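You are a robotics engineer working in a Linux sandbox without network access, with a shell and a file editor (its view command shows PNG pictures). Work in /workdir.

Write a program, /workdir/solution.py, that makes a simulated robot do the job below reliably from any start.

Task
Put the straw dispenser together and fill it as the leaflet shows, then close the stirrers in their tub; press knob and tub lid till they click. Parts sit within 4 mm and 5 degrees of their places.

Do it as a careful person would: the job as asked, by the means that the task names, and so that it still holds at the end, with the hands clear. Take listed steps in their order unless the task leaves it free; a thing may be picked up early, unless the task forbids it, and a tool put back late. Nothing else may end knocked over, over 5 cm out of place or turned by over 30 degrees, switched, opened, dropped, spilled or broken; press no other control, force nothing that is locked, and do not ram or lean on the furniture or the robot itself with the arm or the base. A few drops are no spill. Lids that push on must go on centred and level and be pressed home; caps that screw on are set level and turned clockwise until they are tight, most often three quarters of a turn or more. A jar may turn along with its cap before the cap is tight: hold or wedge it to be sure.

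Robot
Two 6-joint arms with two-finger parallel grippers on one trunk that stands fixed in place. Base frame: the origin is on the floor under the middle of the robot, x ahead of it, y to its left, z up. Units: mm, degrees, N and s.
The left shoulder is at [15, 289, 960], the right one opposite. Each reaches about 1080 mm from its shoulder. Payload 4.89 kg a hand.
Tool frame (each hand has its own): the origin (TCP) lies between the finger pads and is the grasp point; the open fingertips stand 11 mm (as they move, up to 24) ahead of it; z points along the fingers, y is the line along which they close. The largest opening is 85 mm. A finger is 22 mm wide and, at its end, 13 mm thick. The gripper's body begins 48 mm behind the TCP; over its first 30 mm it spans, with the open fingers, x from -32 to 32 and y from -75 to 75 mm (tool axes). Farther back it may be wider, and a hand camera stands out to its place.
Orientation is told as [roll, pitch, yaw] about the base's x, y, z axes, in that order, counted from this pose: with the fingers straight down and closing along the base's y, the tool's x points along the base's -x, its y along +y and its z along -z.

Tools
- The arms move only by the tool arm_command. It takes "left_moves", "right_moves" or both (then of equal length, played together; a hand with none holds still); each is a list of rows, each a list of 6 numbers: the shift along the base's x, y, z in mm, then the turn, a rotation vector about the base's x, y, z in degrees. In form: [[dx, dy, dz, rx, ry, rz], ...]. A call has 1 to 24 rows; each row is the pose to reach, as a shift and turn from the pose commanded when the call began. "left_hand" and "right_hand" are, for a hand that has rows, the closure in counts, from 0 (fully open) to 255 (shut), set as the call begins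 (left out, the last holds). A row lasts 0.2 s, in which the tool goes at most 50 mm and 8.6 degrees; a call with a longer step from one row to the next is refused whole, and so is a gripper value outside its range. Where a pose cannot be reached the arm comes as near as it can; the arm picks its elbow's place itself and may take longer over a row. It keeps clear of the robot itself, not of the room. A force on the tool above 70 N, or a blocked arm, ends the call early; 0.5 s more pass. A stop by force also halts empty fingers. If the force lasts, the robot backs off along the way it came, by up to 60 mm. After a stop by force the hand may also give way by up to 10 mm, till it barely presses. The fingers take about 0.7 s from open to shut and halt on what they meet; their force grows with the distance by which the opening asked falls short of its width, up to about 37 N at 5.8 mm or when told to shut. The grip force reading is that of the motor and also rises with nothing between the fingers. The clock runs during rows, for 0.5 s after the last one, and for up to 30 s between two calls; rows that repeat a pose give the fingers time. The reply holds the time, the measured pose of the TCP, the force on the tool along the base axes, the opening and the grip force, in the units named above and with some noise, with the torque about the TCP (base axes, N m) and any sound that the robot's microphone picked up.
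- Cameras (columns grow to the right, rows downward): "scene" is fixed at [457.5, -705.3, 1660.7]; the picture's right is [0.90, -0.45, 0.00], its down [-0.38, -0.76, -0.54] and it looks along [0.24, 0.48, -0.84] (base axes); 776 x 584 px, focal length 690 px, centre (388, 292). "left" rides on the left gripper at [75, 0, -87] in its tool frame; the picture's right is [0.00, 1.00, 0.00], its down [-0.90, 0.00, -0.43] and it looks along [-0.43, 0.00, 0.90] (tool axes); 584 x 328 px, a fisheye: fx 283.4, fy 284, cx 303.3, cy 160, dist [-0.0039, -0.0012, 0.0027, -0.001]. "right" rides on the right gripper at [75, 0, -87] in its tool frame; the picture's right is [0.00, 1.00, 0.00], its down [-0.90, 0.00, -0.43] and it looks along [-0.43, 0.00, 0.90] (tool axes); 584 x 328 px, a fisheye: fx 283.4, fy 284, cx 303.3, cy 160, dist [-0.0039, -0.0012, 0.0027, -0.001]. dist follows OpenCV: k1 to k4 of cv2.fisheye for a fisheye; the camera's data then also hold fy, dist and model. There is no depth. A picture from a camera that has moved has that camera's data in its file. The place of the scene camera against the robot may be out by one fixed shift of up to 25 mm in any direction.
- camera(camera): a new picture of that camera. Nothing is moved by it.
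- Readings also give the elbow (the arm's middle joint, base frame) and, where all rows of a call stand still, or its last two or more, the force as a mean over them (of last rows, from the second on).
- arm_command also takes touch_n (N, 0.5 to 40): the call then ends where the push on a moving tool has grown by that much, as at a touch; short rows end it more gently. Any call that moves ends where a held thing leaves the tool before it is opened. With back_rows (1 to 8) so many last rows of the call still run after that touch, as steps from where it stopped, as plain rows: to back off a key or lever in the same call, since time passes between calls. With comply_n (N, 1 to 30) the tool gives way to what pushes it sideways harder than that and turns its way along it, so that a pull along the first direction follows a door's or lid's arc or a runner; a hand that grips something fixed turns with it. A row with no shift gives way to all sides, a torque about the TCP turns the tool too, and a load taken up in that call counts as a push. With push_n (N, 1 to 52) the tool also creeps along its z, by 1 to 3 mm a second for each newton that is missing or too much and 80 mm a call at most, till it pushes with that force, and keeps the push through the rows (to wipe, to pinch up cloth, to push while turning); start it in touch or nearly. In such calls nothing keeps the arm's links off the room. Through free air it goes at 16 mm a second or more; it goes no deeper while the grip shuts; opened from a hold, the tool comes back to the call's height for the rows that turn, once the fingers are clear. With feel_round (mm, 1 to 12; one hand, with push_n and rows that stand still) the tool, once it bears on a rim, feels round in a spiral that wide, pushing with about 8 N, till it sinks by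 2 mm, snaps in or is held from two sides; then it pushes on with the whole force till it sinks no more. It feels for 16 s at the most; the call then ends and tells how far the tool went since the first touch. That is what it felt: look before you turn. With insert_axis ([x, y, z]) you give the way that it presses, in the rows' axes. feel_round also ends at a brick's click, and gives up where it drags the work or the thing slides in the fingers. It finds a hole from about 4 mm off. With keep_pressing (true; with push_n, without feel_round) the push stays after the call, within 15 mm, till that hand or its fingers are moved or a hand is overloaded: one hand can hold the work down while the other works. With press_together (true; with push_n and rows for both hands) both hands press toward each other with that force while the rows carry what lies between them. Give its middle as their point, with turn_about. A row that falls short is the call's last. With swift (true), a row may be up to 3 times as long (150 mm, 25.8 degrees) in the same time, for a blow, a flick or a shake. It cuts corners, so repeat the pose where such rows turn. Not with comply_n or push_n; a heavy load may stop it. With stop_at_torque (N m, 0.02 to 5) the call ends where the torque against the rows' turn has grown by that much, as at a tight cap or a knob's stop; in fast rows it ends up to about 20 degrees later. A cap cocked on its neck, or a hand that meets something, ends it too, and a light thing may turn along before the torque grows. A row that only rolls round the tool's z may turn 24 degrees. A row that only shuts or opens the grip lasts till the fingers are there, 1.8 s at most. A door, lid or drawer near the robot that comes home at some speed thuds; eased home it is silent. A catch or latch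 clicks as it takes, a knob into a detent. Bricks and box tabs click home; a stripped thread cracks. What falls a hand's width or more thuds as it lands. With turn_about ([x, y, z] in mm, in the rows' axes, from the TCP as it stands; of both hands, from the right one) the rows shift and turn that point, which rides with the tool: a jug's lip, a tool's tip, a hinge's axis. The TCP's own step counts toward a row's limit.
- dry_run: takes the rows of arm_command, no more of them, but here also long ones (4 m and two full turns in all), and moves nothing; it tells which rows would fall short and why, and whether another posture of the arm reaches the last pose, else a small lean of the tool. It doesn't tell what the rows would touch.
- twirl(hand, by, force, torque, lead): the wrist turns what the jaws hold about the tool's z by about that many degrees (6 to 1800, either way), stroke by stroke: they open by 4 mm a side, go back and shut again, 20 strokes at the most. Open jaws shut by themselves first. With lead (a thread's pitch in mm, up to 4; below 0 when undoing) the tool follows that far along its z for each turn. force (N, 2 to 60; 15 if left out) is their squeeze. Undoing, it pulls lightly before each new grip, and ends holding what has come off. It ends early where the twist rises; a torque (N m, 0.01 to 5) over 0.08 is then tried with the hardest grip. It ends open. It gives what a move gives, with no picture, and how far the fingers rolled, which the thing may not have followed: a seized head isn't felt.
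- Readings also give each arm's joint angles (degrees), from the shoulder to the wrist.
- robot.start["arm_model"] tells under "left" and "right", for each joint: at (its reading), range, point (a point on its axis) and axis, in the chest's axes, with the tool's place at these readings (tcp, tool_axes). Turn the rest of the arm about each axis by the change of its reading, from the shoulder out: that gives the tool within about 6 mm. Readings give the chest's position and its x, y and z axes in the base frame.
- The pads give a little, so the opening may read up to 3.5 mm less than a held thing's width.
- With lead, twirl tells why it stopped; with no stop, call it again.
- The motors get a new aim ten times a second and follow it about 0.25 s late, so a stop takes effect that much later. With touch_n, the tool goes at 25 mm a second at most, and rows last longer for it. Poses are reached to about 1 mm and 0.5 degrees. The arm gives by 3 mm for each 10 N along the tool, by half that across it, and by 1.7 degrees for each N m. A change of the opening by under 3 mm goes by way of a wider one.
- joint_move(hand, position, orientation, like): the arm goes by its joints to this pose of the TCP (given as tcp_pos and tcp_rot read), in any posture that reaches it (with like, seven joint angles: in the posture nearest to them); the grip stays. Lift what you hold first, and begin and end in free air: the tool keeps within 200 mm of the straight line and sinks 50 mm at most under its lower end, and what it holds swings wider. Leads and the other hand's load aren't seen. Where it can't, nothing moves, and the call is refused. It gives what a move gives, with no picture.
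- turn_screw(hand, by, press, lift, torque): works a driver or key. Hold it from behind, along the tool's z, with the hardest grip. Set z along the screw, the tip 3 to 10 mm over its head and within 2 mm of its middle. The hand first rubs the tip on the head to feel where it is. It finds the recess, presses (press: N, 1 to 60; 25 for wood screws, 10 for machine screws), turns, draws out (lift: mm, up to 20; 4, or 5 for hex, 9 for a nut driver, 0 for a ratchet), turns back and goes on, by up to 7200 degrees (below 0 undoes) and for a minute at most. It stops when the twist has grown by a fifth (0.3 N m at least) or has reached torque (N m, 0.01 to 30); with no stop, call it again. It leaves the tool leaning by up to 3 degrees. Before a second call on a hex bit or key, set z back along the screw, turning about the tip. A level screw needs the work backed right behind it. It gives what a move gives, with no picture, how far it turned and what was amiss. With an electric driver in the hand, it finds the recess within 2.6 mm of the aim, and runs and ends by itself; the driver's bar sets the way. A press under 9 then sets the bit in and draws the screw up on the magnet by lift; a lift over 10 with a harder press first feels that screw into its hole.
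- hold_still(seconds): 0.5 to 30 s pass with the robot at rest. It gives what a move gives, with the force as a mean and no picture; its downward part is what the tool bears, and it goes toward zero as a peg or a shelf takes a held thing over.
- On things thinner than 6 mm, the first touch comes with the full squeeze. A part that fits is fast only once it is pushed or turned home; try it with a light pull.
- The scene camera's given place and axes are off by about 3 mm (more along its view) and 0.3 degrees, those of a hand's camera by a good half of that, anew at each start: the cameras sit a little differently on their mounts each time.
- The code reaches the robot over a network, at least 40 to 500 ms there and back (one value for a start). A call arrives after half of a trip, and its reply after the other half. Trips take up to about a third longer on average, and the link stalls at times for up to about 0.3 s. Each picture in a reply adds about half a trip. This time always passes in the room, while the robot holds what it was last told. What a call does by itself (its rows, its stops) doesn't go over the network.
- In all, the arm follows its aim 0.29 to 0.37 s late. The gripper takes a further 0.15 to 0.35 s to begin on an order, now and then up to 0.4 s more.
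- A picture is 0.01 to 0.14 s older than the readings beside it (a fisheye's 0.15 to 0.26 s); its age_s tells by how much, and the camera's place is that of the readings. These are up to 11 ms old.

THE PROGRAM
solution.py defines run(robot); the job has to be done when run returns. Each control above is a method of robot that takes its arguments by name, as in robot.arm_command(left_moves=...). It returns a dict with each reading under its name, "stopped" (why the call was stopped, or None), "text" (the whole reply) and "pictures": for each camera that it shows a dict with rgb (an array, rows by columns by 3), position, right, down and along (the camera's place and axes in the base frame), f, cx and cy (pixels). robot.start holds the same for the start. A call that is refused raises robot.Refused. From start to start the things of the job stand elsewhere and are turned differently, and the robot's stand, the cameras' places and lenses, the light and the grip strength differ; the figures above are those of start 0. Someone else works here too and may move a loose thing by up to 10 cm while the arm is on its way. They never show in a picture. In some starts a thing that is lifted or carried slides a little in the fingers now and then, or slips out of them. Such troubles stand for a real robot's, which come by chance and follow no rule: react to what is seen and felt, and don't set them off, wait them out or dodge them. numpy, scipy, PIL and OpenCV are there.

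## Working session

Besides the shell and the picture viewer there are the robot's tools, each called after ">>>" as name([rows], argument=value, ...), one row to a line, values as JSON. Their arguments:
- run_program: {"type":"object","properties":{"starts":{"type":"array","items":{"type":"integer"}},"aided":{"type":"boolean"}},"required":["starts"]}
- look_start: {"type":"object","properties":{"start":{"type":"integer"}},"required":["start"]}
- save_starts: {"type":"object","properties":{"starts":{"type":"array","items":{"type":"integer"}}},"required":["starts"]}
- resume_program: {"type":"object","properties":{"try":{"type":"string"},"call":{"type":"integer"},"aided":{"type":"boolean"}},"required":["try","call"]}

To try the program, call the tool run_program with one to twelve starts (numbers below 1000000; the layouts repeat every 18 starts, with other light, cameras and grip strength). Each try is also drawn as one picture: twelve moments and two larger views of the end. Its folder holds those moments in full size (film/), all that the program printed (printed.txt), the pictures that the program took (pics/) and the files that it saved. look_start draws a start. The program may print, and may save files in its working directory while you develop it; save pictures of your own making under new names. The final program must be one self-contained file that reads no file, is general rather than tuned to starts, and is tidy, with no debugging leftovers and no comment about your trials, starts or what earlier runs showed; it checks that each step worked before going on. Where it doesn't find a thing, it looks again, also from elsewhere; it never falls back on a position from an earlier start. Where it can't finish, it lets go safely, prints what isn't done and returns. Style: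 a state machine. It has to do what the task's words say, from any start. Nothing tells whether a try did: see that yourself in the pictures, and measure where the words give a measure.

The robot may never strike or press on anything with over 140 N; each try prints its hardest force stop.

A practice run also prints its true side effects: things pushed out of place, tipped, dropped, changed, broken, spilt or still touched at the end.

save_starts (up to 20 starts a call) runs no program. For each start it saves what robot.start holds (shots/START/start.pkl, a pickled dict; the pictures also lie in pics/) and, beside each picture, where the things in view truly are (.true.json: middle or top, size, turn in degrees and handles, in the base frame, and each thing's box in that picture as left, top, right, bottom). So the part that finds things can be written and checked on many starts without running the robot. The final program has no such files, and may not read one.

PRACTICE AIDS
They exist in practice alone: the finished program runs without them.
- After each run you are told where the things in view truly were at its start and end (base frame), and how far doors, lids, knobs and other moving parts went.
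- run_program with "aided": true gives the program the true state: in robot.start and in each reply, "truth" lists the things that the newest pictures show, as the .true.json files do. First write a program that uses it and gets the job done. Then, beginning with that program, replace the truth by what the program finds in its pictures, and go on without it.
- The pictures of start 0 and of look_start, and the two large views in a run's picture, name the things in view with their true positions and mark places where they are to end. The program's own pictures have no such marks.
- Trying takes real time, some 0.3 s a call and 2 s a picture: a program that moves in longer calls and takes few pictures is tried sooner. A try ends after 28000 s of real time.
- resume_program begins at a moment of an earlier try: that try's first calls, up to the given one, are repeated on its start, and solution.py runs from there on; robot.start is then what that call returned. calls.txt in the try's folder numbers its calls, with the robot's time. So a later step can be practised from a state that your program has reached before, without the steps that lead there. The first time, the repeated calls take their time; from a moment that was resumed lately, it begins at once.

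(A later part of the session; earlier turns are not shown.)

View /workdir/runs/031_start46/film.png

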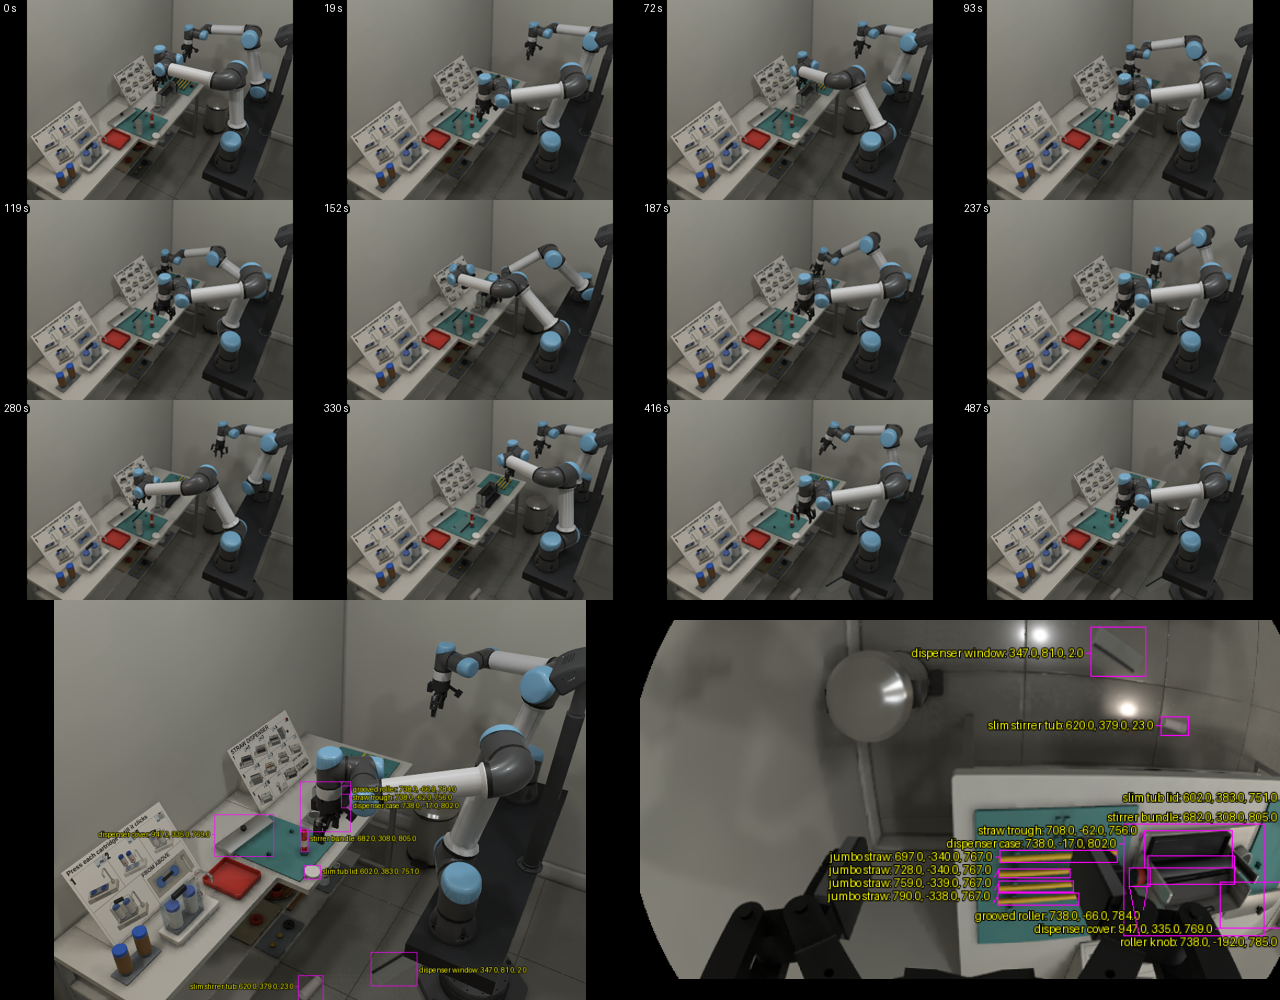

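```bash
cd /workdir; ls; ls runs | tail -8; wc -l src/*.py; cat dev/stop.py; cat dev/stop.txt; cat dev/resume.txt
```

```text
__pycache__
dev
pics
runs
shots
solution.py
src
start0
v
029_start69
029_start70
029_start73
029_start74
029_start76
029_start77
030_start46
031_start46
   88 src/10_geom.py
  362 src/20_shapes.py
  314 src/30_vision.py
  158 src/40_arm.py
  183 src/50_cell.py
  238 src/60_parts.py
  470 src/70_job.py
 1813 total

_choose=Job.choose
def _stop(self):
    if open('/workdir/dev/stop.txt').read().strip() in self.cell.fitted: return self.finish
    return _choose(self)
_stop.__name__='choose'; Job.choose=_stop
PATIENCE=3; SURVEYS=2
window
/workdir/runs/030_start46/state_150.pkl
```

```bash
cd /workdir; cat src/40_arm.py src/50_cell.py
```

```text
# ---------------------------------------------------------------- arms

JOINT_RANGE = np.array([[-170, 170], [-95, 112], [14, 154], [-66, 273], [20, 160], [-175, 175]], float)
SHOULDER = np.array([60.0, -420.0, 960.0])
MIRRORS = {"right": np.eye(4), "left": np.diag([1.0, -1, 1, 1])}


def joints_for(side, T):
    """Joint angles (elbow up, wrist over the tool) for a tool pose; None out of reach."""
    T = MIRRORS[side] @ T
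    x, z = T[:3, 0], T[:3, 2]
    wrist = T[:3, 3] - 242 * z - SHOULDER
    distance = np.hypot(*wrist[:2])
    if distance < 200:
        return None
    pan = np.arctan2(wrist[1], wrist[0]) - np.arcsin(134 / distance)
    ahead, aside = np.array([np.cos(pan), np.sin(pan), 0]), np.array([-np.sin(pan), np.cos(pan), 0])
    link = unit(np.cross(z, aside))
    out, up = (wrist - 100 * link) @ ahead, (wrist - 100 * link)[2]
    cos = (out ** 2 + up ** 2 - 425 ** 2 - 392 ** 2) / (2 * 425 * 392)
    if abs(cos) > 1:
        return None
    elbow = np.arccos(cos)
    lift = np.arctan2(out, up) - np.arctan2(392 * np.sin(elbow), 425 + 392 * cos)
    q = np.degrees([pan, lift, elbow, lift + elbow + np.arctan2(link[2], link @ ahead),
                    np.arccos(z @ aside), np.arctan2(np.cross(x, link) @ z, -link @ x)])
    return q if np.all((q > JOINT_RANGE[:, 0] + 2) & (q < JOINT_RANGE[:, 1] - 2)) else None


def arm_frames(side, q):
    """Frames at the elbow, the three wrist joints and the tool."""
    elbow = shift(*SHOULDER) @ turn(z=q[0]) @ turn(y=q[1]) @ shift(0, 7, 425)
    first = elbow @ turn(y=q[2]) @ shift(z=392)
    second = first @ turn(y=-q[3]) @ shift(y=127)
    third = second @ shift(x=100) @ turn(x=90 - q[4])
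    tool = third @ turn(z=-q[5]) @ shift(z=-242) @ DOWN
    return [MIRRORS[side] @ frame @ MIRRORS[side] for frame in (elbow, first, second, third, tool)]


def arm_solids(side, q):
    """Solids that hold the upper arm, the forearm and the wrist."""
    elbow, first, second, third, _ = arm_frames(side, q)
    out = MIRRORS[side][1, 1]
    return [box((-58, -115 + 75 * out, -270), (58, 115 + 75 * out, 58), elbow),
            box((-45, -45, -392), (45, 45, 0), first), box((-44, -60 + 25 * out, -44), (44, 60 + 25 * out, 44), first),
            box((-58, -44, -44), (58, 44, 44), second), box((-42, -42, -100), (42, 42, 58), third)]


def paced(poses, speed, spin=7.0):
    """Rows along a chain of poses: at most speed mm and spin degrees each, easing in and out."""
    steps = [step_between(a, b) for a, b in zip(poses, poses[1:])]
    lengths = np.array([max(norm(s[:3]) / speed, norm(s[3:]) / spin) + 1e-6 for s in steps])
    marks = np.r_[0, np.cumsum(lengths)]
    count = int(np.ceil(marks[-1])) + (2 if speed > 12 and marks[-1] > 0.5 else 0)
    rates = np.minimum(1, np.minimum(np.arange(count) + 1, count - np.arange(count)) / 3 + (speed <= 12))
    while rates.sum() < marks[-1]:
        rates = np.insert(rates, count // 2, 1)
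    rows = []
    for mark in np.cumsum(rates) / rates.sum() * marks[-1]:
        k = min(np.searchsorted(marks, mark) - 1, len(steps) - 1)
        rows.append(stepped(poses[k], steps[k] * (mark - marks[k]) / lengths[k]))
    return rows


class Arm:
    """One arm with its gripper and camera."""

    def __init__(self, cell, side):
        self.cell, self.side = cell, side
        self.lens = Lens()
        self.aim = self.tool
        self.load = None            # name of the held thing
        self.grasp = None           # the tool's pose in that thing's frame
        self.open_view = None       # some view with the fingers open, to plan others by

    def reading(self, name):
        return self.cell.readings[f"{self.side}_{name}"]

    @property
    def tool(self):
        T = shift(*self.reading("tcp_pos"))
        T[:3, :3] = Rotation.from_euler("xyz", self.reading("tcp_rot"), degrees=True).as_matrix()
        return T @ DOWN

    @property
    def opening(self):
        return float(np.clip(self.reading("opening"), 0, 85))

    @property
    def joints(self):
        return np.delete(self.reading("joint angles"), 2)

    @property
    def force(self):
        return np.array(self.cell.readings.get(f"{self.side}_mean force", self.reading("ft_force")))

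    @property
    def held(self):
        """The pose of the held thing."""
        return self.tool @ inv(self.grasp)

    @property
    def carried(self):
        """The solids of the held thing in the tool's frame."""
        return moved(inv(self.grasp), shape_of(self.load).solids) if self.load else []

    @property
    def solids(self):
        return moved(self.tool, hand_solids(round(self.opening))) + arm_solids(self.side, self.joints)

    def send(self, poses, width=None, **options):
        """One call. Returns why it was cut short, or None."""
        options[f"{self.side}_moves"] = [step_between(self.aim, T).tolist() for T in poses]
        if width is not None:
            options[f"{self.side}_hand"] = int(np.clip(round(255 - 3 * width), 0, 255))
        reply = self.cell.call("arm_command", **options)
        short = "short" in reply["text"] and not reply["stopped"]
        self.aim = self.tool if reply["stopped"] or short else poses[-1]
        return reply["stopped"] or ("fell short" if short else None)

    def follow(self, poses, speed=45, spin=7.0, width=None, rest=1):
        rows = paced([self.aim] + poses, speed, spin)
        rows += rows[-1:] * rest
        for k in range(0, len(rows), 24):
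            stopped = self.send(rows[k:k + 24], width)
            if stopped:
                raise Trouble(f"the {self.side} arm was stopped: {stopped}")

    def settle(self, T):
        """Go to a pose close by, and trim the aim if the tool comes to rest well off it."""
        for _ in range(3):
            self.follow([T], 12, rest=2)
            error = step_between(self.tool, T)
            if np.abs(error[:3]).max() < 0.65 and np.abs(error[3:]).max() < 0.4:
                break
            self.aim = stepped(T, -0.6 * error)

    def feel(self, T, force, speed=5):
        """Go straight to T, but stop at a touch. Returns how much of the way is left."""
        way = unit(T[:3, 3] - self.aim[:3, 3])
        rows = paced([self.aim, T], speed) + [T] * 2
        stopped = any(self.send(rows[k:k + 24], touch_n=force) for k in range(0, len(rows), 24))
        left = float((T[:3, 3] - self.tool[:3, 3]) @ way)
        if stopped:
            self.aim = shift(*-left * way) @ T
        return left

    def grip(self, width):
        self.send([self.aim] * 3, width)

    def look(self):
        picture = self.cell.robot.camera(camera=self.side)["pictures"][self.side]
        view = View(picture, self.lens, self.tool, round(self.opening), self.cell.other(self).solids)
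        if self.opening > 80:
            self.open_view = view
        return view


# ---------------------------------------------------------------- the room and ways through it

TABLE_TOP = box((300, -1200, 600), (1500, 1200, TABLE))
TRUNK = box((-250, -130, 0), (100, 130, 1100))
ROOM = [TABLE_TOP, TRUNK]
BOARDS = ["board 1", "board 2"]             # the right one and the left one
NEIGHBOURS = {"board 1": box((-200, -800, 0), (500, -330, 230)),        # beyond the boards stand other people's things
              "board 2": box((-200, 330, 0), (500, 800, 230))}
GRIP_PLAY = (2, 1, 1, 0.5, 0.7, 1)          # how far a held thing may be off, in the tool's frame
GRIP_LEEWAY = (7, 1, 7, 0.5, 7, 1)          # and how far once it has slid
OVER_ALL = TABLE + 142          # nothing loose on the table is taller


def shape_of(name):
    return SHAPES.get(name) or SHAPES[name.split()[0]]


def shoulder(side):
    return place(MIRRORS[side], SHOULDER)


def strain(side, T):
    """A cost for being far from the shoulder, or near the end of the arm's reach or of the wrist's roll."""
    q = joints_for(side, T)
    return np.inf if q is None else 2 * max(0, 32 - q[2]) + max(0, abs(q[5]) - 155) + 0.01 * norm(T[:3, 3] - shoulder(side))


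def within_reach(side, T, inwards=0):
    """Joint angles for the pose drawn towards the shoulder, at least by the given way, until it is reached with ease."""
    towards = unit((shoulder(side) - T[:3, 3]) * [1, 1, 0])
    for way in range(inwards, inwards + 300, 10):
        q = joints_for(side, shift(*way * towards) @ T)
        if q is not None and (q[2] > 22 or way == 0):
            return q
    return None


def clearance(side, T, opening, obstacles, carried=()):
    q = joints_for(side, T)
    if q is None:
        return -99.0
    return gap(moved(T, hand_solids(round(opening)) + list(carried)) + arm_solids(side, q), obstacles)


def route(side, start, goal, opening, obstacles, carried=(), floor=OVER_ALL, margin=16):
    """Poses that lead up, across and down to the goal, no higher than need be; None if there is no way."""
    ends = [(T, clearance(side, T, opening, obstacles, carried)) for T in (start, goal)]

    def clear(T):
        wanted = min([margin] + [room - 1.5 + 0.12 * max(apart(T, end)[0] - 40, 0) for end, room in ends])
        return clearance(side, T, opening, obstacles, carried) >= wanted

    if joints_for(side, goal) is None:
        return None
    lowest = min(start[2, 3], goal[2, 3])
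    if norm((goal - start)[:2, 3]) > 90:
        hanging = max(T[2, 3] - wire(moved(T, hand_solids(0)[:1] + list(carried)), 500)[:, 2].min() for T, _ in ends)
        lowest = max(lowest, floor + hanging)
    for level, inwards in sorted(itertools.product(range(0, 400, 20), (0, 60, 130, 220)), key=sum):
        a, b = (within_reach(side, raised(T, max(0, lowest + level - T[2, 3])), inwards) for T, _ in ends)
        if a is None or b is None:
            continue
        across = np.linspace(a, b, int(np.abs((b - a) * [3, 3, 2, 1, 1, 1]).max() / 8) + 2)
        path = [arm_frames(side, q)[-1] for q in across] + [goal]
        if all(clear(T) for T in paced([start] + path, 25)[::-1]):
            return path
    return None


class Cell:
    """The robot, what is known about the things around it, and moves that keep clear of them."""

    def __init__(self, robot):
        self.robot, self.readings = robot, robot.start
        self.arms = {side: Arm(self, side) for side in MIRRORS}
        self.poses = {}             # things on the table, in the base frame
        self.fitted = {}            # parts that are in place, in the case's frame
        self.snags = []             # tool poses on the way to which the fingers met something
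        self.clicked = False        # whether the part in turn has clicked home

    def call(self, name, **arguments):
        try:
            self.readings = getattr(self.robot, name)(**arguments)
        except self.robot.Refused as refusal:
            raise Trouble(f"a call was refused: {refusal}") from refusal
        self.clicked |= bool(re.search("heard:.*(click|snap)", self.readings["text"]))
        return self.readings

    def other(self, arm):
        return next(other for other in self.arms.values() if other is not arm)

    def solids(self, *without):
        things = dict(self.poses)
        if "case" in things:
            things.update({name: things["case"] @ T for name, T in self.fitted.items()})
        solids = [solid for name, T in things.items() if name not in without for solid in moved(T, shape_of(name).solids)]
        return solids + [(things[name] @ frame, half) for name, (frame, half) in NEIGHBOURS.items() if name in things]

    def blockers(self, *names):
        """What may hide these things from a camera, besides what is in them."""
        return self.solids(*names, *BOARDS, *(self.fitted if "case" in names else ()))

    def shape(self, name):
        """A thing's shape, with what it may lie on; that of the case is partly hidden by what has been put into it."""
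        shape = copy.copy(shape_of(name))
        shape.planks = [moved(T, SHAPES[under].solids)[0] for under, T in self.poses.items() if under in BOARDS + ["case"]]
        if name == "case":
            shape.hiders = shape.hiders + [s for part, T in self.fitted.items() for s in moved(T, shape_of(part).solids)]
        return shape

    def obstacles(self, arm):
        other = self.other(arm)
        return self.solids() + ROOM + other.solids + moved(other.tool, other.carried)

    def route(self, arm, goal, opening, margin=16):
        floor = TABLE if arm.load == "case" else OVER_ALL
        return route(arm.side, arm.aim, goal, opening, self.obstacles(arm), arm.carried, floor, margin)

    def travel(self, arm, goal, width=None):
        opening = max(arm.opening, width or 0)
        path = self.route(arm, goal, opening) or self.route(arm, goal, opening, margin=6)
        if path is None:
            raise Trouble(f"no clear way for the {arm.side} arm")
        pace = (18, 4) if arm.load == "case" else (36, 6.5) if arm.load else (48, 8.2)
        arm.follow(path, *pace, width, rest=2)
        if not arm.load:
            arm.aim = stepped(arm.aim, 0.3 * step_between(arm.aim, arm.tool))

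    def park(self, arm):
        goal = shift(*place(MIRRORS[arm.side], np.array([480.0, -480, 1060])))
        if apart(arm.aim, goal)[0] > 20:
            self.travel(arm, goal @ turn(z=np.clip(heading(arm.aim @ DOWN), -100, 100)) @ DOWN)

    def view(self, arm, point, yaw, height, aside=0.0):
        """A picture of a point, taken with the TCP about that high over it and the picture's width across yaw."""
        self.park(self.other(arm))
        obstacles = self.obstacles(arm)
        outwards = np.cross(unit((point - shoulder(arm.side)) * [1, 1, 0]), Z)
        options = []
        for tilt, higher, extra in itertools.product((0, 15, 30, 45), (0, 40, 90, 150), range(-135, 181, 45)):
            T = shift(*point) @ turn(*tilt * outwards) @ turn(z=yaw + extra) @ shift(15 + aside, 0, height + higher) @ DOWN
            q = joints_for(arm.side, T)
            if q is not None and q[2] > 20:
                cost = 2 * tilt + higher + 80 * abs(np.sin(np.radians(extra))) + 0.2 * np.abs(q - arm.joints).max()
                options.append((cost, T))
        for _, T in sorted(options, key=lambda option: option[0]):
            if clearance(arm.side, T, 85, obstacles) > 20 and self.route(arm, T, 85):
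                self.travel(arm, T, 85)
                return arm.look()
        raise Trouble(f"the {arm.side} hand has no view of that place")

    def stand_by(self, holder, own_view, stops):
        """Bring the other hand to where its camera adds most to the holder's own view of its load,
        clear of the poses that the holder will pass. Returns whether there is such a place."""
        arm, shape, T = self.other(holder), shape_of(holder.load), holder.held
        obstacles, blockers = self.obstacles(arm), self.blockers() + holder.solids
        for U in stops:
            obstacles += moved(U, hand_solids(85) + holder.carried) + arm_solids(holder.side, joints_for(holder.side, U))

        def information(view):
            rows = view.edges(shape, T, blockers if view is not own_view else ())
            leverage = view.leverage(rows, holder.tool)
            return leverage.T @ leverage

        known = information(own_view) + np.diag(1 / np.square(GRIP_LEEWAY))
        corners = place(inv(holder.grasp), shape.corners)
        weights = np.r_[1, 1, 1, np.radians(norm(np.cross(corners[:, None], np.eye(3))).max(0))] ** 2
        camera, options = place(inv(arm.open_view.tool), arm.open_view.frame[:3, 3]), []
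        for yaw, tilt, distance in itertools.product(range(0, 360, 15), (45, 58, 70), (270, 340, 420)):
            sight = shift(*place(T, shape.middle)) @ turn(z=yaw) @ turn(y=-tilt) @ shift(z=distance)
            U = sight @ turn(y=24) @ DOWN @ shift(*-camera)
            if strain(arm.side, U) < 30 and clearance(arm.side, U, 85, obstacles) > 28:
                view = arm.open_view.displaced(U @ inv(arm.open_view.tool))
                view.others = []
                doubt = np.sqrt(np.diag(np.linalg.inv(known + information(view))) @ weights)
                options.append((doubt + 0.04 * strain(arm.side, U), U))
        for _, U in sorted(options, key=lambda option: option[0])[:12]:
            if self.route(arm, U, 85):
                self.travel(arm, U, 85)
                return True
        return False
```

```bash
cd /workdir; cat src/60_parts.py src/70_job.py
```

```text
# ---------------------------------------------------------------- how the parts are held and where they go

class Part:
    """width, opening: between the fingers while it is held, and while they come down around it.
    holds: (cost, place and attitude of the grip in the part's frame, how far the fingertips reach past it).
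    seat: its place in the case's frame. entry: where it comes from. push: the force that tells it has arrived.
    nudge: by how much the aim is varied when it catches. drop: how far above its seat it may be let go.
    rest: where it comes to lie, if not at its seat. slack: how far from there it may be found."""

    def __init__(self, width, opening, holds, seat=None, entry=Z, push=6, nudge=1.5, drop=0, squeeze=12, loosen=14,
                 rest=None, slack=(4, 4, 4, 5, 5, 5), clicks=False, dip=None):
        self.width, self.opening, self.squeeze, self.loosen, self.dip = width, opening, squeeze, loosen, dip
        self.holds = sorted(((cost, T @ DOWN @ shift(z=depth - fingertip(width))) for cost, T, depth in holds),
                            key=lambda hold: hold[0])
        self.seat, self.entry, self.push, self.nudge, self.drop = seat, np.array(entry, float), push, nudge, drop
        self.rest, self.slack, self.clicks = seat if rest is None else rest, np.array(slack, float), clicks

    def fills(self, opening):
        """Whether fingers that have shut to this opening have it between them."""
        return max(self.width - 4.5, self.width - self.squeeze + 1, 0.35 * self.width) < opening < self.width + 2.5


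# How a long part that barely fits is threaded in: its height over its seat and its pitch while one end feels for the
# side of the case, how far it feels, how far from that side it then keeps, and the force that tells of a catch.
Dip = collections.namedtuple("Dip", "height pitch reach play force")


def round_holds(height, depth, leans):
    return [(1.5 * abs(a), shift(z=height) @ turn(z=yaw) @ turn(y=a), depth) for yaw in range(0, 360, 30) for a in leans]


def spare_holds(height, depth, leans):
    """Slanting holds, by which a toppled part is taken up."""
    return [(100 + cost / 2, T, depth) for cost, T, _ in round_holds(height, depth, leans + tuple(-a for a in leans))]


def edge_holds(places, depth, leans):
    """Holds on an edge that runs along x; the hand may lean along it."""
    return [(cost + abs(a), shift(*point) @ turn(z=yaw) @ turn(y=a), depth - 0.1 * abs(a))
            for cost, point, yaws in places for yaw in yaws for a in leans]


BOTH = (0, 180)
RING = shift(-173, 13, 8)
PARTS = {
    "case": Part(4, 26, edge_holds([(0, (-19, 53.8, 124.5), BOTH)], 38, (0, -15, 15)), np.eye(4), (0, 0, 18), push=16,
                 loosen=18),
    "trough": Part(3, 24, edge_holds([(0.3 * abs(abs(x) - 30), (x, -27.5, 12), [180 * (x > 0)]) for x in (-60, -30, 30, 60)]
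                                     + [(12, (x, -27.5, 12), BOTH) for x in (-30, 0, 30)], 6, (0, -15, 15, -30, 30)),
                   shift(0, -57, 8) @ turn(x=5) @ shift(y=29), (0, 0, 128), push=5, nudge=1.2, loosen=12,
                   rest=shift(0, -30.5, 8)),
    "roller": Part(30, 39, [(15 - cant + abs(a), shift(-28 * way) @ turn(x=cant) @ turn(z=90 - 90 * way) @ turn(y=a), 6)
                            for cant in (15, 8, 0) for way in (1, -1) for a in (0, -15, 15)],
                   shift(z=44.5), (0, 0, 101), push=12, nudge=0.4, drop=28, loosen=5, dip=Dip(81.8, 2.5, 2, 0.2, 12)),
    "knob": Part(30, 44, [(a ** 2 / 16 + yaw / 20 + 2 * abs(cant), shift(x) @ turn(x=cant) @ turn(y=a) @ turn(z=yaw), depth)
                          for x, a, depth in ((3, 12, 3.9), (3, 20, 2.4), (3, 50, 3), (-3, -45, 3))
                          for yaw in BOTH for cant in (0, -12, 12, -22, 22)],
                 shift(132, 0, 46), (24, 0, 0), push=8, nudge=1, loosen=8, rest=shift(131.5, 0, 45), clicks=True),
    "window": Part(6, 26, edge_holds([(0, (-25, 0, 77.5), [0]), (0, (25, 0, 77.5), [180])], 18, (0, -15, 15)),
                   shift(0, -17.6, 40.6), (0, 0, 92), push=8, nudge=0.8, loosen=10, dip=Dip(87.2, 3.5, 4, 1.3, 2.2)),
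    "straw": Part(10, 19, [(cost + abs(a), shift(-15 * way) @ turn(z=90 - 90 * way) @ turn(y=a), depth - 0.19 * abs(a))
                           for cost, depth in ((0, 5), (10, 3.5)) for way in (1, -1) for a in (0, -12, 12)],
                  shift(0, 18, 104), (0, 0, 38), push=4, squeeze=4, loosen=8, rest=shift(0, 10, 62),
                  slack=(14, 36, 20, 5, 8, 12)),
    "cover": Part(24, 50, [(cost + 25 * abs(np.cos(np.radians(heading(T)))), T, depth)
                           for cost, T, depth in round_holds(40.5, 9, (0, -15, 15, -25, 25))],
                  shift(0, 13.5, 113.5), (0, 0, 24), nudge=2),
    "tub": Part(50, 72, round_holds(104, 14, (0, -15, 15)) + spare_holds(98, 8, (30, 45, 60, 75)), RING, (0, 0, 42),
                push=5, squeeze=5),
    "bundle": Part(24, 46, round_holds(108, 8, (0, -12, 12)) + spare_holds(102, 2.5, (45, 58)),
                   RING @ shift(z=4), (0, 0, 124), push=4, drop=34, loosen=6, slack=(16, 16, 5, 12, 12, 5)),
    "lid": Part(59, 76, round_holds(6, 3.5, (0,)), RING @ shift(-1, -0.3, 111), (0, 0, 20), push=28, nudge=1,
                clicks=True),
}
# Holds by which a fallen part is taken up as it lies, to be passed to the other hand.
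RESCUES = {
    "window": Part(83, 85, [(abs(x), shift(x, 0, 41.5) @ turn(x=90) @ turn(z=yaw), -3)
                            for x in (-60, -40, -20, 20, 40, 60) for yaw in BOTH]),
    "cover": Part(2, 22, [(cost, turn(x=180) @ T, depth) for cost, T, depth in
                          edge_holds([(abs(x), (x, 45, 0), BOTH) for x in (-25, 0, 25)], 10, (0, -15, 15, -30, 30))]),
}
SIDLE = shift(z=89) @ turn(x=-9) @ shift(z=-84)        # from a hold across the window to where one finger is beside its bar
MEETING = shift(600, 0, 1040)
ORDER = ["trough", "roller", "knob", "window", "straw 1", "straw 2", "straw 3", "straw 4", "cover", "tub", "bundle", "lid"]
APPROACH, RETREAT = shift(z=-45), shift(z=-80)


def part_of(name):
    return PARTS[name.split()[0]]


def seating(part, side, hold, case, obstacles):
    """The cost of setting a part in with this hold, and how far above its seat the hand has to let go."""
    seated = case @ part.seat @ hold
    entry = case @ shift(*part.entry) @ part.seat @ hold
    cost = max(strain(side, T) for T in (seated, entry, seated @ APPROACH))
    if cost < np.inf and clearance(side, entry, part.width, obstacles) > 4:
        for drop in range(0, part.drop + 1, 2):
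            T = raised(seated, drop)
            room = min(clearance(side, U, part.width + part.loosen, obstacles) for U in (T, T @ APPROACH))
            if room > 1.5:
                return cost + drop + 3 * max(0, 8 - room), drop
    return np.inf, None


def picking(part, side, T, obstacles, snags):
    """The cost of taking hold of a part with the tool at T, and how far the fingers can open there."""
    cost = max(strain(side, U) for U in (T, T @ APPROACH, raised(T, 30)))
    cost += 200 * sum(norm((U - T)[:3, 3]) < 10 and abs(U[:3, 1] @ T[:3, 1]) > 0.8 for U in snags)
    for narrow, opening in enumerate((part.opening, part.width + 8, part.width + 4.5)) if cost < np.inf else ():
        room = min(clearance(side, U, opening, obstacles) for U in (T, T @ APPROACH))
        if room > 0.8 - 0.5 * narrow:
            return cost + 4 * max(0, 8 - room) + 40 * narrow, opening
        if room < -0.5 * (opening - part.width):
            break
    return np.inf, None


Plan = collections.namedtuple("Plan", "cost side pose hold opening drop home then", defaults=[None] * 7)


def plan(cell, name, case, gone=(), part=None):
    """The easiest way to take a part from where it lies to its seat in a case at the given pose."""
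    part, best = part or part_of(name), Plan(np.inf)
    obstacles = cell.solids(name, *gone) + ROOM
    twins, known = shape_of(name).twins(cell.poses[name]), {}
    for (cost, hold), side in itertools.product(part.holds, MIRRORS):
        if cost >= best.cost:
            break
        takes = []
        for T in twins:
            key = side, ((T @ hold).round(1) + 0).tobytes()
            if key not in known:
                known[key] = picking(part, side, T @ hold, obstacles, cell.snags)
            if cost + known[key][0] < best.cost:
                takes.append((T, *known[key]))
        seat_cost, drop = seating(part, side, hold, case, obstacles) if takes else (np.inf, None)
        for T, pick_cost, opening in takes if seat_cost < np.inf else ():
            roll = abs(joints_for(side, T @ hold)[5] - joints_for(side, case @ part.seat @ hold)[5])
            total = cost + pick_cost + seat_cost + 0.05 * roll + 0.5 * lean(T @ hold @ DOWN) * shape_of(name).toppled(T)
            best = min(best, Plan(total, side, T, hold, opening, drop), key=lambda option: option.cost)
    return best


def plan_home(cell, name, home):
    """The easiest way to lay a stray part back where it was first seen, from where it can be taken with another hold."""
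    part, shape, plans = copy.copy(part_of(name)), shape_of(name), [Plan(np.inf)]
    part.seat, part.entry, part.drop = np.eye(4), 35 * Z, 0
    if shape.toppled(cell.poses[name]) or apart(cell.poses[name], home)[0] > 10:
        plans += [plan(cell, name, T, part=part)._replace(home=T) for T in (home, home @ turn(z=180))
                  if gap(moved(T, shape.solids), cell.blockers(name)) > 3]
    return min(plans, key=lambda option: option.cost)


def meeting(shape, take, then, obstacles):
    """The easiest pose of a part in mid-air at which both hands can hold it and come and go; None if there is none."""
    def ease(side, T):
        q = joints_for(side, T)
        return np.inf if q is None or T[2, 2] > 0.15 else strain(side, T) + abs(q[4] - 90) / 3

    spins = Rotation.random(1200, random_state=0).as_rotvec(degrees=True)
    poses = [MEETING @ turn(*spin) @ shift(*-shape.middle) for spin in spins]
    costs = [sum(ease(way.side, T @ way.hold @ back) for way in (take, then) for back in (np.eye(4), RETREAT)) for T in poses]
    for T in (poses[k] for k in np.argsort(costs) if costs[k] < np.inf):
        giver = moved(T @ take.hold, hand_solids(85)[10:]) + arm_solids(take.side, joints_for(take.side, T @ take.hold))
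        if gap(giver, obstacles) > 25 and all(clearance(then.side, T @ then.hold @ back, 50, obstacles + giver) > 25
                                               for back in (np.eye(4), RETREAT)):
            return T
    return None


def plan_handover(cell, name):
    """A way for one hand to take up a fallen part, and then for the other to take it from there to its seat."""
    part, rescue, shape = part_of(name), RESCUES[name], shape_of(name)
    obstacles, takes, pairs = cell.solids(name) + ROOM, [], []
    for (cost, hold), side, T in itertools.product(rescue.holds, MIRRORS, shape.twins(cell.poses[name])):
        ways = [picking(rescue, side, T @ U @ hold, obstacles, cell.snags) for U in [np.eye(4)] + [SIDLE] * (name == "window")]
        if all(opening == rescue.opening for _, opening in ways):
            takes.append(Plan(cost + max(ways)[0], side, T, hold, rescue.opening))
    for (cost, hold), side in itertools.product(part.holds, MIRRORS):
        seat_cost, drop = seating(part, side, hold, cell.poses["case"], obstacles)
        hand = moved(hold, hand_solids(part.opening))
        pairs += [(take.cost + cost + seat_cost, take, Plan(cost + seat_cost, side, None, hold, part.opening, drop))
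                  for take in takes if take.side != side and seat_cost < np.inf
                  and gap(moved(take.hold, hand_solids(rescue.opening)), hand) > 12]
    for _, take, then in sorted(pairs, key=lambda pair: pair[0])[:12]:
        T = meeting(shape, take, then, obstacles)
        if T is not None:
            return take._replace(then=then._replace(pose=T))
    return Plan(np.inf)


def effort(cell, names, case):
    """The cost of fitting these parts, one after the other, with the case at the given pose."""
    standing, cell.poses["case"] = cell.poses["case"], case
    total = 0
    for k in reversed(range(len(names))):
        total += plan(cell, names[k], case, names[:k]).cost if total < np.inf else 0
    cell.poses["case"] = standing
    return total


def stations(cell):
    """Free places for the case between the boards, the likeliest first: knob end to the right, ring to the left."""
    right, left = (cell.poses[name][:3, 3] for name in BOARDS)
    bench = shift(*(right + left) / 2) @ turn(z=heading(cell.poses[BOARDS[0]]))
    shape, others, places = SHAPES["case"], cell.solids("case", *cell.fitted), []
    for x, y, yaw in itertools.product(range(-120, 61, 30), range(-100, 101, 10), range(-180, 180, 10)):
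        T = bench @ shift(x, y) @ turn(z=yaw) @ shift(*-shape.middle[:2])
        if place(inv(bench) @ T, shape.corners)[:, 0].min() > -185 and gap(moved(T, shape.solids[:2]), others) > 9:
            turned = apart(T, cell.poses["case"])[1]
            places.append((abs((yaw + 270) % 360 - 180) + 0.5 * turned + 0.2 * abs(x + 60) + 0.3 * abs(y), T))
    chosen = []
    for _, T in sorted(places, key=lambda option: option[0]):
        if all(sum(apart(T, U) * np.array([1, 2.5])) > 45 for U in chosen):
            chosen.append(T)
            yield T


def best_station(cell, names):
    """Where the case should stand for these parts; None if it is well where it is."""
    best, station, tried = effort(cell, names, cell.poses["case"]) - 100, None, 0
    for T in stations(cell) if best > 30 * len(names) else ():
        move = plan(cell, "case", T, cell.fitted)
        cost = move.cost + effort(cell, names, T) if move.cost < np.inf else np.inf
        if cost < best:
            obstacles = cell.solids("case", *cell.fitted) + ROOM
            path = route(move.side, raised(move.pose @ move.hold, 18), raised(T @ move.hold, 18), 2, obstacles,
                         moved(inv(move.hold), SHAPES["case"].solids), TABLE)
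            cost += max(U[2, 3] for U in path) - path[-1][2, 3] if path else np.inf
        if cost < best:
            best, station = cost, T
        tried += 1 if cost < np.inf else 0.1
        if tried > 6 and best < np.inf:
            break
    return station


# ---------------------------------------------------------------- the job, as a state machine

LOOKOUTS = {"right": [(520, -130, 0), (720, -130, 0), (800, -380, 20), (740, -380, 0), (520, -380, 0)],
            "left": [(520, 30, 0), (720, 30, 0), (800, 280, 20), (740, 280, 0), (520, 280, 0)]}
BENCH = (430, 1020, -680, 560)
STRAWS = [name for name in ORDER if name.startswith("straw")]
KITS = [[STRAWS, ["roller"], ["knob"], ["trough"]], [["cover"], ["tub"], ["bundle"], ["lid"], ["window"]]]
CASE_PLAY = (1, 1, 0, 0, 0, 0.3)
CAMERA_PLAY = (1, 1, 1, 0.1, 0.1, 0.1)
CASE_WEIGHT = 13.0
GIVE = 0.35                 # of the arm, in mm for each N
LID_TOP, LID_PRESS = 12 * Z, 35
NUDGES = [(0, 0), (1, 0), (0, 1), (0, -1), (-1, 0)]
PATIENCE = 16               # troubles with one part before giving up
< truncated lines 255-403 >
...g(case) + yaw, 130)
                 for x, yaw in ((-90, 90), (40, 90), (-30, 0))]
        self.confirm("case", views, refine(shape, case, views, shape.play, cell.blockers("case"), ROUGH))
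        cell.poses["case"] = refine(shape, cell.poses["case"], views, shape.play, cell.blockers("case"), PATIENT,
                                    calibrate=arm.side not in self.calibrated).pose
        self.calibrated.add(arm.side)

    def case_views(self, view, hiders=()):
        """Measure the case in the hand's own view and in the other hand's, and make both agree about it."""
        cell, shape = self.cell, self.cell.shape("case")
        views = [view] + ([cell.other(self.arm).look()] if self.watched else [])
        blockers = cell.blockers("case") + list(hiders)
        self.confirm("case", views, refine(shape, cell.poses["case"], views, CASE_PLAY, blockers, ROUGH), hiders)
        case = cell.poses["case"]
        fits = [refine(shape, case, [view], CAMERA_PLAY, blockers, pivot=inv(case) @ view.frame) for view in views]
        return [view.displaced(case @ inv(fit.pose)) for view, fit in zip(views, fits)]

    # ------------------------------------------------------------ one part after the other

    def arrange(self):
        """Move the case first if a hand could not get at every seat."""
        self.todo = [name for name in self.todo if name != "case"]
        upright = [name for name in self.todo if not shape_of(name).toppled(self.cell.poses[name])]
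        self.station = best_station(self.cell, upright) if "cover" in self.todo else None
        if self.station is not None:
            self.todo.insert(0, "case")
        return self.choose

    def choose(self):
        if not self.todo:
            return self.finish
        self.plan = plan(self.cell, self.name, self.base, self.cell.fitted if self.name == "case" else ())
        if self.plan.side is None and self.name in RESCUES:
            self.plan = plan_handover(self.cell, self.name)
        if self.plan.side is None and self.name != "case":
            self.plan = plan_home(self.cell, self.name, self.homes[self.name])
        if self.plan.side is None:
            raise Astray("no hand can take it to its seat")
        self.arm = self.cell.arms[self.plan.side]
        for arm in (self.cell.other(self.arm), self.arm):
            if arm.side not in self.calibrated:
                self.gauge(arm)
                return self.choose
        return self.locate

    def locate(self):
        cell, T = self.cell, self.cell.poses[self.name]
        top = place(T, self.shape.middle * (1 if self.shape.toppled(T) else np.array([1, 1, 1.7])))
        self.views = [cell.view(self.arm, top, heading(T) + 90, 110, aside) for aside in (-30, 30)]
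        self.confirm(self.name, self.views, refine_either_way(self.shape, T, self.views, cell.blockers(self.name), ROUGH))
        side = self.arm.side
        self.choose()
        return self.pick if self.arm.side == side else self.locate

    def pick(self):
        cell, arm, part, T, hold = self.cell, self.arm, self.part, self.plan.pose, self.plan.hold
        cell.travel(arm, T @ hold @ APPROACH, self.plan.opening)
        view, blockers, play = arm.look(), cell.blockers(self.name), self.shape.play_at(T)
        if refine(self.shape, T, [view], play / 4, blockers, ROUGH).share < 0.35:
            raise Astray("it is not where it was")
        T = refine(self.shape, T, self.views + [view], play, blockers).pose
        arm.settle(T @ hold @ APPROACH)
        self.way_out = [arm.aim]
        if (self.sidle(T) if part is RESCUES["window"] else arm.feel(T @ hold, 6)) > 2:
            cell.snags.append(T @ hold)
            raise Astray("the fingers met something on the way down")
        arm.grip(part.width - part.squeeze)
        if not self.holding():
            raise Astray(f"the fingers closed to {arm.opening:.1f} mm")
        off = (inv(T @ hold) @ arm.tool)[:3, 3]
        arm.load, arm.grasp = self.name, hold @ shift(off[0], 0, off[2])
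        del cell.poses[self.name]
        self.way_out = []
        arm.follow([raised(arm.aim, 18 if self.name == "case" else 35)], 8, rest=2)
        if self.name == "case" and arm.force[2] > -CASE_WEIGHT / 2:
            raise Misheld("it has not come off the table")
        return self.hand_over if self.plan.then else self.carry if self.plan.home is None else self.put_back

    def sidle(self, T):
        """A lying window all but fills the open fingers: one goes down beside its bar and nudges it, and only then
        the other swings down past its far edge. Returns by how much the first one was held up."""
        arm, start, down = self.arm, T @ SIDLE @ self.plan.hold, T[:3, 1]
        arm.follow([shift(*-20 * down) @ start], 10)
        short = arm.feel(shift(*8 * down) @ start, 3, 2) - 10
        arm.feel(shift(*-7 * unit(T[:3, 2] * [1, 1, 0])) @ arm.aim, 5, 2)
        tip = arm.aim @ inv(self.plan.hold) @ shift(0, -3, 84)
        arm.send(paced([arm.aim, tip @ turn(x=12) @ inv(tip) @ arm.aim], 2, 1.5), touch_n=3)
        arm.feel(shift(*5 * down) @ arm.aim, 3, 1)
        return short

    def hand_over(self):
        """Hold the part out, and take it the usual way with the other hand."""
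        cell, giver, taker, then = self.cell, self.arm, self.cell.other(self.arm), self.plan.then
        part, first = part_of(self.name), self.plan
        cell.park(taker)
        cell.travel(giver, then.pose @ giver.grasp)
        cell.travel(taker, then.pose @ then.hold @ APPROACH, then.opening)
        taker.feel(then.pose @ then.hold, 4)
        taker.grip(part.width - part.squeeze)
        if not part.fills(taker.opening):
            taker.grip(then.opening)
            taker.follow([taker.aim @ APPROACH], 10)
            raise Misheld("the other hand has missed it")
        giver.load, taker.load, taker.grasp = None, self.name, inv(then.pose) @ taker.aim
        self.arm, self.plan, self.watched = taker, then._replace(pose=first.pose), False
        giver.grip(first.opening)
        giver.follow([giver.aim @ RETREAT], 10)
        return self.carry

    def carry(self):
        if apart(self.arm.aim, self.aim(back=1))[0] > 10:
            self.cell.park(self.cell.other(self.arm))
            self.watched = False
            self.cell.travel(self.arm, self.aim(back=1))
        if not self.holding():
            raise Astray("it has left the fingers")
        return self.insert if self.name == "case" else self.align

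    def align(self):
        """Measure the case, and how the part sits in the fingers."""
        cell, arm = self.cell, self.arm
        view = arm.look()
        self.watched = self.watched or cell.stand_by(arm, view, [self.aim(back=0.5), self.aim()])
        views = self.case_views(view, moved(arm.held, self.shape.solids))
        fits = []
        for swing in (0, -14, 14, -27, 27, -40, 40):
            grasp = arm.grasp @ turn(y=swing)
            fits.append(track(self.shape, arm.tool @ inv(grasp), views, GRIP_PLAY, GRIP_LEEWAY, cell.blockers(), grasp))
            if fits[0].share > 0.5:
                break
        fit = max(fits, key=lambda fit: fit.share + 0.1 * (fit is fits[0]))
        if fit.share < 0.3:
            raise Trouble("it is not to be seen in the fingers")
        pitch = step_between(arm.held, fit.pose)[3:] @ self.base[:3, 1]
        self.away = np.sign(pitch) if abs(pitch) > 1.5 else self.away
        arm.grasp = inv(fit.pose) @ arm.tool
        if max(apart(arm.grasp, self.plan.hold)) > 5:
            cost, drop = seating(self.part, arm.side, arm.grasp, self.base, cell.solids() + ROOM)
            if cost == np.inf:
                raise Misheld("it has slid too far in the fingers")
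            self.plan = self.plan._replace(drop=drop)
        arm.settle(self.aim(back=1))
        return self.thread if self.part.dip else self.insert

    def thread(self):
        """Dip one end of a long part in and feel for the side there; only then bring the other end in."""
        arm, dip = self.arm, self.part.dip
        self.way_out = [self.aim(back=1)]
        start, end = (self.aim(offset=shift(x, 0, dip.height) @ turn(y=dip.pitch)) for x in (-dip.reach, dip.reach + 1))
        arm.follow([raised(start, 14), start], 4)
        arm.feel(end, 2.5, 0.5)
        touched_at = np.clip((inv(self.base) @ arm.held)[0, 3], 0.5 - dip.reach, dip.reach)
        arm.grasp = shift(touched_at - dip.play) @ arm.grasp
        arm.follow([self.aim(offset=shift(z=dip.height) @ turn(y=dip.pitch))], 2)
        if arm.feel(self.aim(offset=shift(z=dip.height - 14)), dip.force, 1.5) > 3:
            raise Caught("it caught on the way in")
        return self.insert

    def insert(self):
        arm, part = self.arm, self.part
        self.way_out = [self.aim(back=1)]
        beyond = 0 if self.plan.drop or self.name in STRAWS else 2 + GIVE * part.push
        goal = raised(self.aim(back=-beyond / norm(part.entry)), self.plan.drop)
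        short = arm.feel(goal, part.push) - beyond
        if self.latched:
            return self.release
        if not self.holding():
            raise Astray("it has left the fingers")
        if short > 3 and self.name != "case":
            raise Caught(f"it caught {short:.1f} mm short of its seat")
        if self.name == "knob":
            raise Caught("it did not click")
        return self.release

    def release(self):
        arm = self.arm
        self.let_go(self.part.width + self.part.loosen)
        if self.name == "trough":
            front = -self.base[:3, 1]
            way = 11 + (self.base @ self.part.seat @ arm.grasp - arm.tool)[:3, 3] @ front
            arm.feel(shift(*way * front) @ arm.aim, 2.5, 1)
            arm.follow([shift(*-4 * front) @ arm.aim], 5)
        self.withdraw()
        return self.tick_off if self.latched else self.press if self.name == "lid" else self.check

    def press(self):
        """Push the lid home with the shut fingertips."""
        arm, top = self.arm, place(self.base @ self.part.seat, LID_TOP)
        above = shift(*(top - arm.aim[:3, 3]) * [1, 1, 0]) @ arm.aim
        arm.follow([above], 10, width=0, rest=4)
        self.way_out = [above]
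        arm.feel(raised(above, top[2] + fingertip(0) - 2 - GIVE * LID_PRESS - above[2, 3]), LID_PRESS)
        arm.follow([above], 8)
        self.way_out = []
        arm.grip(self.part.opening)
        if not self.latched:
            raise Caught("it did not click")
        return self.tick_off

    def let_go(self, opening):
        arm = self.arm
        if arm.force[2] > 4:
            arm.follow([arm.tool @ shift(z=-0.5)], 5)
        arm.grip(opening)
        self.cell.poses[arm.load], arm.load, self.way_out = arm.held, None, [arm.aim @ APPROACH]

    def withdraw(self):
        self.arm.follow([self.arm.aim @ APPROACH], 10, rest=2)
        self.way_out = []

    def check(self):
        """See that the part lies at its place; if it is seen elsewhere, it is taken up again."""
        cell, arm, name, part = self.cell, self.arm, self.name, self.part
        if name == "case":
            cell.poses[name] = shift(*cell.poses[name][:2, 3], TABLE) @ turn(z=heading(cell.poses[name]))
            self.todo.pop(0)
            self.gauge(arm)
            return self.choose
        views = self.case_views(arm.look())
        rest, freedom, blockers = cell.poses["case"] @ part.rest, self.shape.play > 0, cell.blockers(name, *STRAWS)
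        for yaw in (None, 90, 0):
            if yaw is not None:
                views.append(cell.view(arm, place(rest, self.shape.middle * [1, 1, 2]), heading(rest) + yaw, 150))
            fit = track(self.shape, rest, views, 0.3 * part.slack * freedom, part.slack * freedom, blockers)
            seated = np.all(np.abs(step_between(np.eye(4), inv(rest) @ fit.pose)) < part.slack)
            if seated and fit.share > 0.3:
                return self.tick_off
        cell.poses[name] = fit.pose
        raise Trouble("it does not lie at its place") if fit.share > 0.45 else Astray("it is not to be seen at its place")

    def tick_off(self):
        del self.cell.poses[self.name]
        self.cell.fitted[self.name], self.cell.clicked = self.part.rest, False
        self.todo.pop(0)
        return self.choose

    # ------------------------------------------------------------ trouble and the end

    def back_out(self):
        """Bring the hand back into free air, open unless it holds the part."""
        arm = self.arm
        if arm.load and not self.holding():
            self.cell.poses[arm.load], arm.load, self.surveyed = self.plan.pose, None, False
        if self.way_out:
            if not arm.load:
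                arm.grip(max(self.plan.opening, arm.opening))
            way, self.way_out = self.way_out, []
            arm.follow(way, 8, rest=2)

    def recover(self):
        cell, arm = self.cell, self.arm
        self.back_out()
        if self.latched:
            return self.insert if arm.load else self.tick_off
        if not arm.load:
            return self.choose if self.surveyed or not self.todo else self.survey
        if self.retake or self.plan.then or self.plan.home is not None:
            return self.put_back
        if not self.surveyed and arm.load != "case":
            self.watched = False
            self.gauge(cell.other(arm))
            cell.park(cell.other(arm))
            self.surveyed = True
        return self.carry

    def put_back(self):
        """Set the load down where it was taken up or where it belongs, to take it anew."""
        cell, arm = self.cell, self.arm
        spot = self.plan.pose if self.plan.home is None else self.plan.home
        T = spot @ arm.grasp
        cell.park(cell.other(arm))
        self.watched = False
        cell.travel(arm, raised(T, 18 if arm.load == "case" else 35))
        self.way_out = [arm.aim]
        arm.feel(raised(T, -4), 4)
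        self.let_go(self.plan.opening)
        self.withdraw()
        cell.poses[self.name] = spot
        return self.choose if self.surveyed else self.survey

    def put_down(self):
        """Lower the load on to whatever is under it."""
        self.arm.feel(raised(self.arm.aim, TABLE - self.arm.aim[2, 3]), 4)
        self.let_go(self.part.opening)
        self.withdraw()

    def clear_table(self):
        for arm in (self.cell.other(self.arm), self.arm):
            self.cell.park(arm)

    def finish(self):
        self.clear_table()
        print("The dispenser is put together and filled, and the stirrer tub is closed.")

    def give_up(self):
        for step in (self.back_out, self.put_back, self.put_down, self.clear_table):
            try:
                if self.arm.load or step in (self.back_out, self.clear_table):
                    step()
            except Trouble as trouble:
                print(f"{step.__name__}: {trouble}")
        print("Not done:", ", ".join(self.todo) or "parking the arms")


def run(robot):
    Job(robot).run()
```

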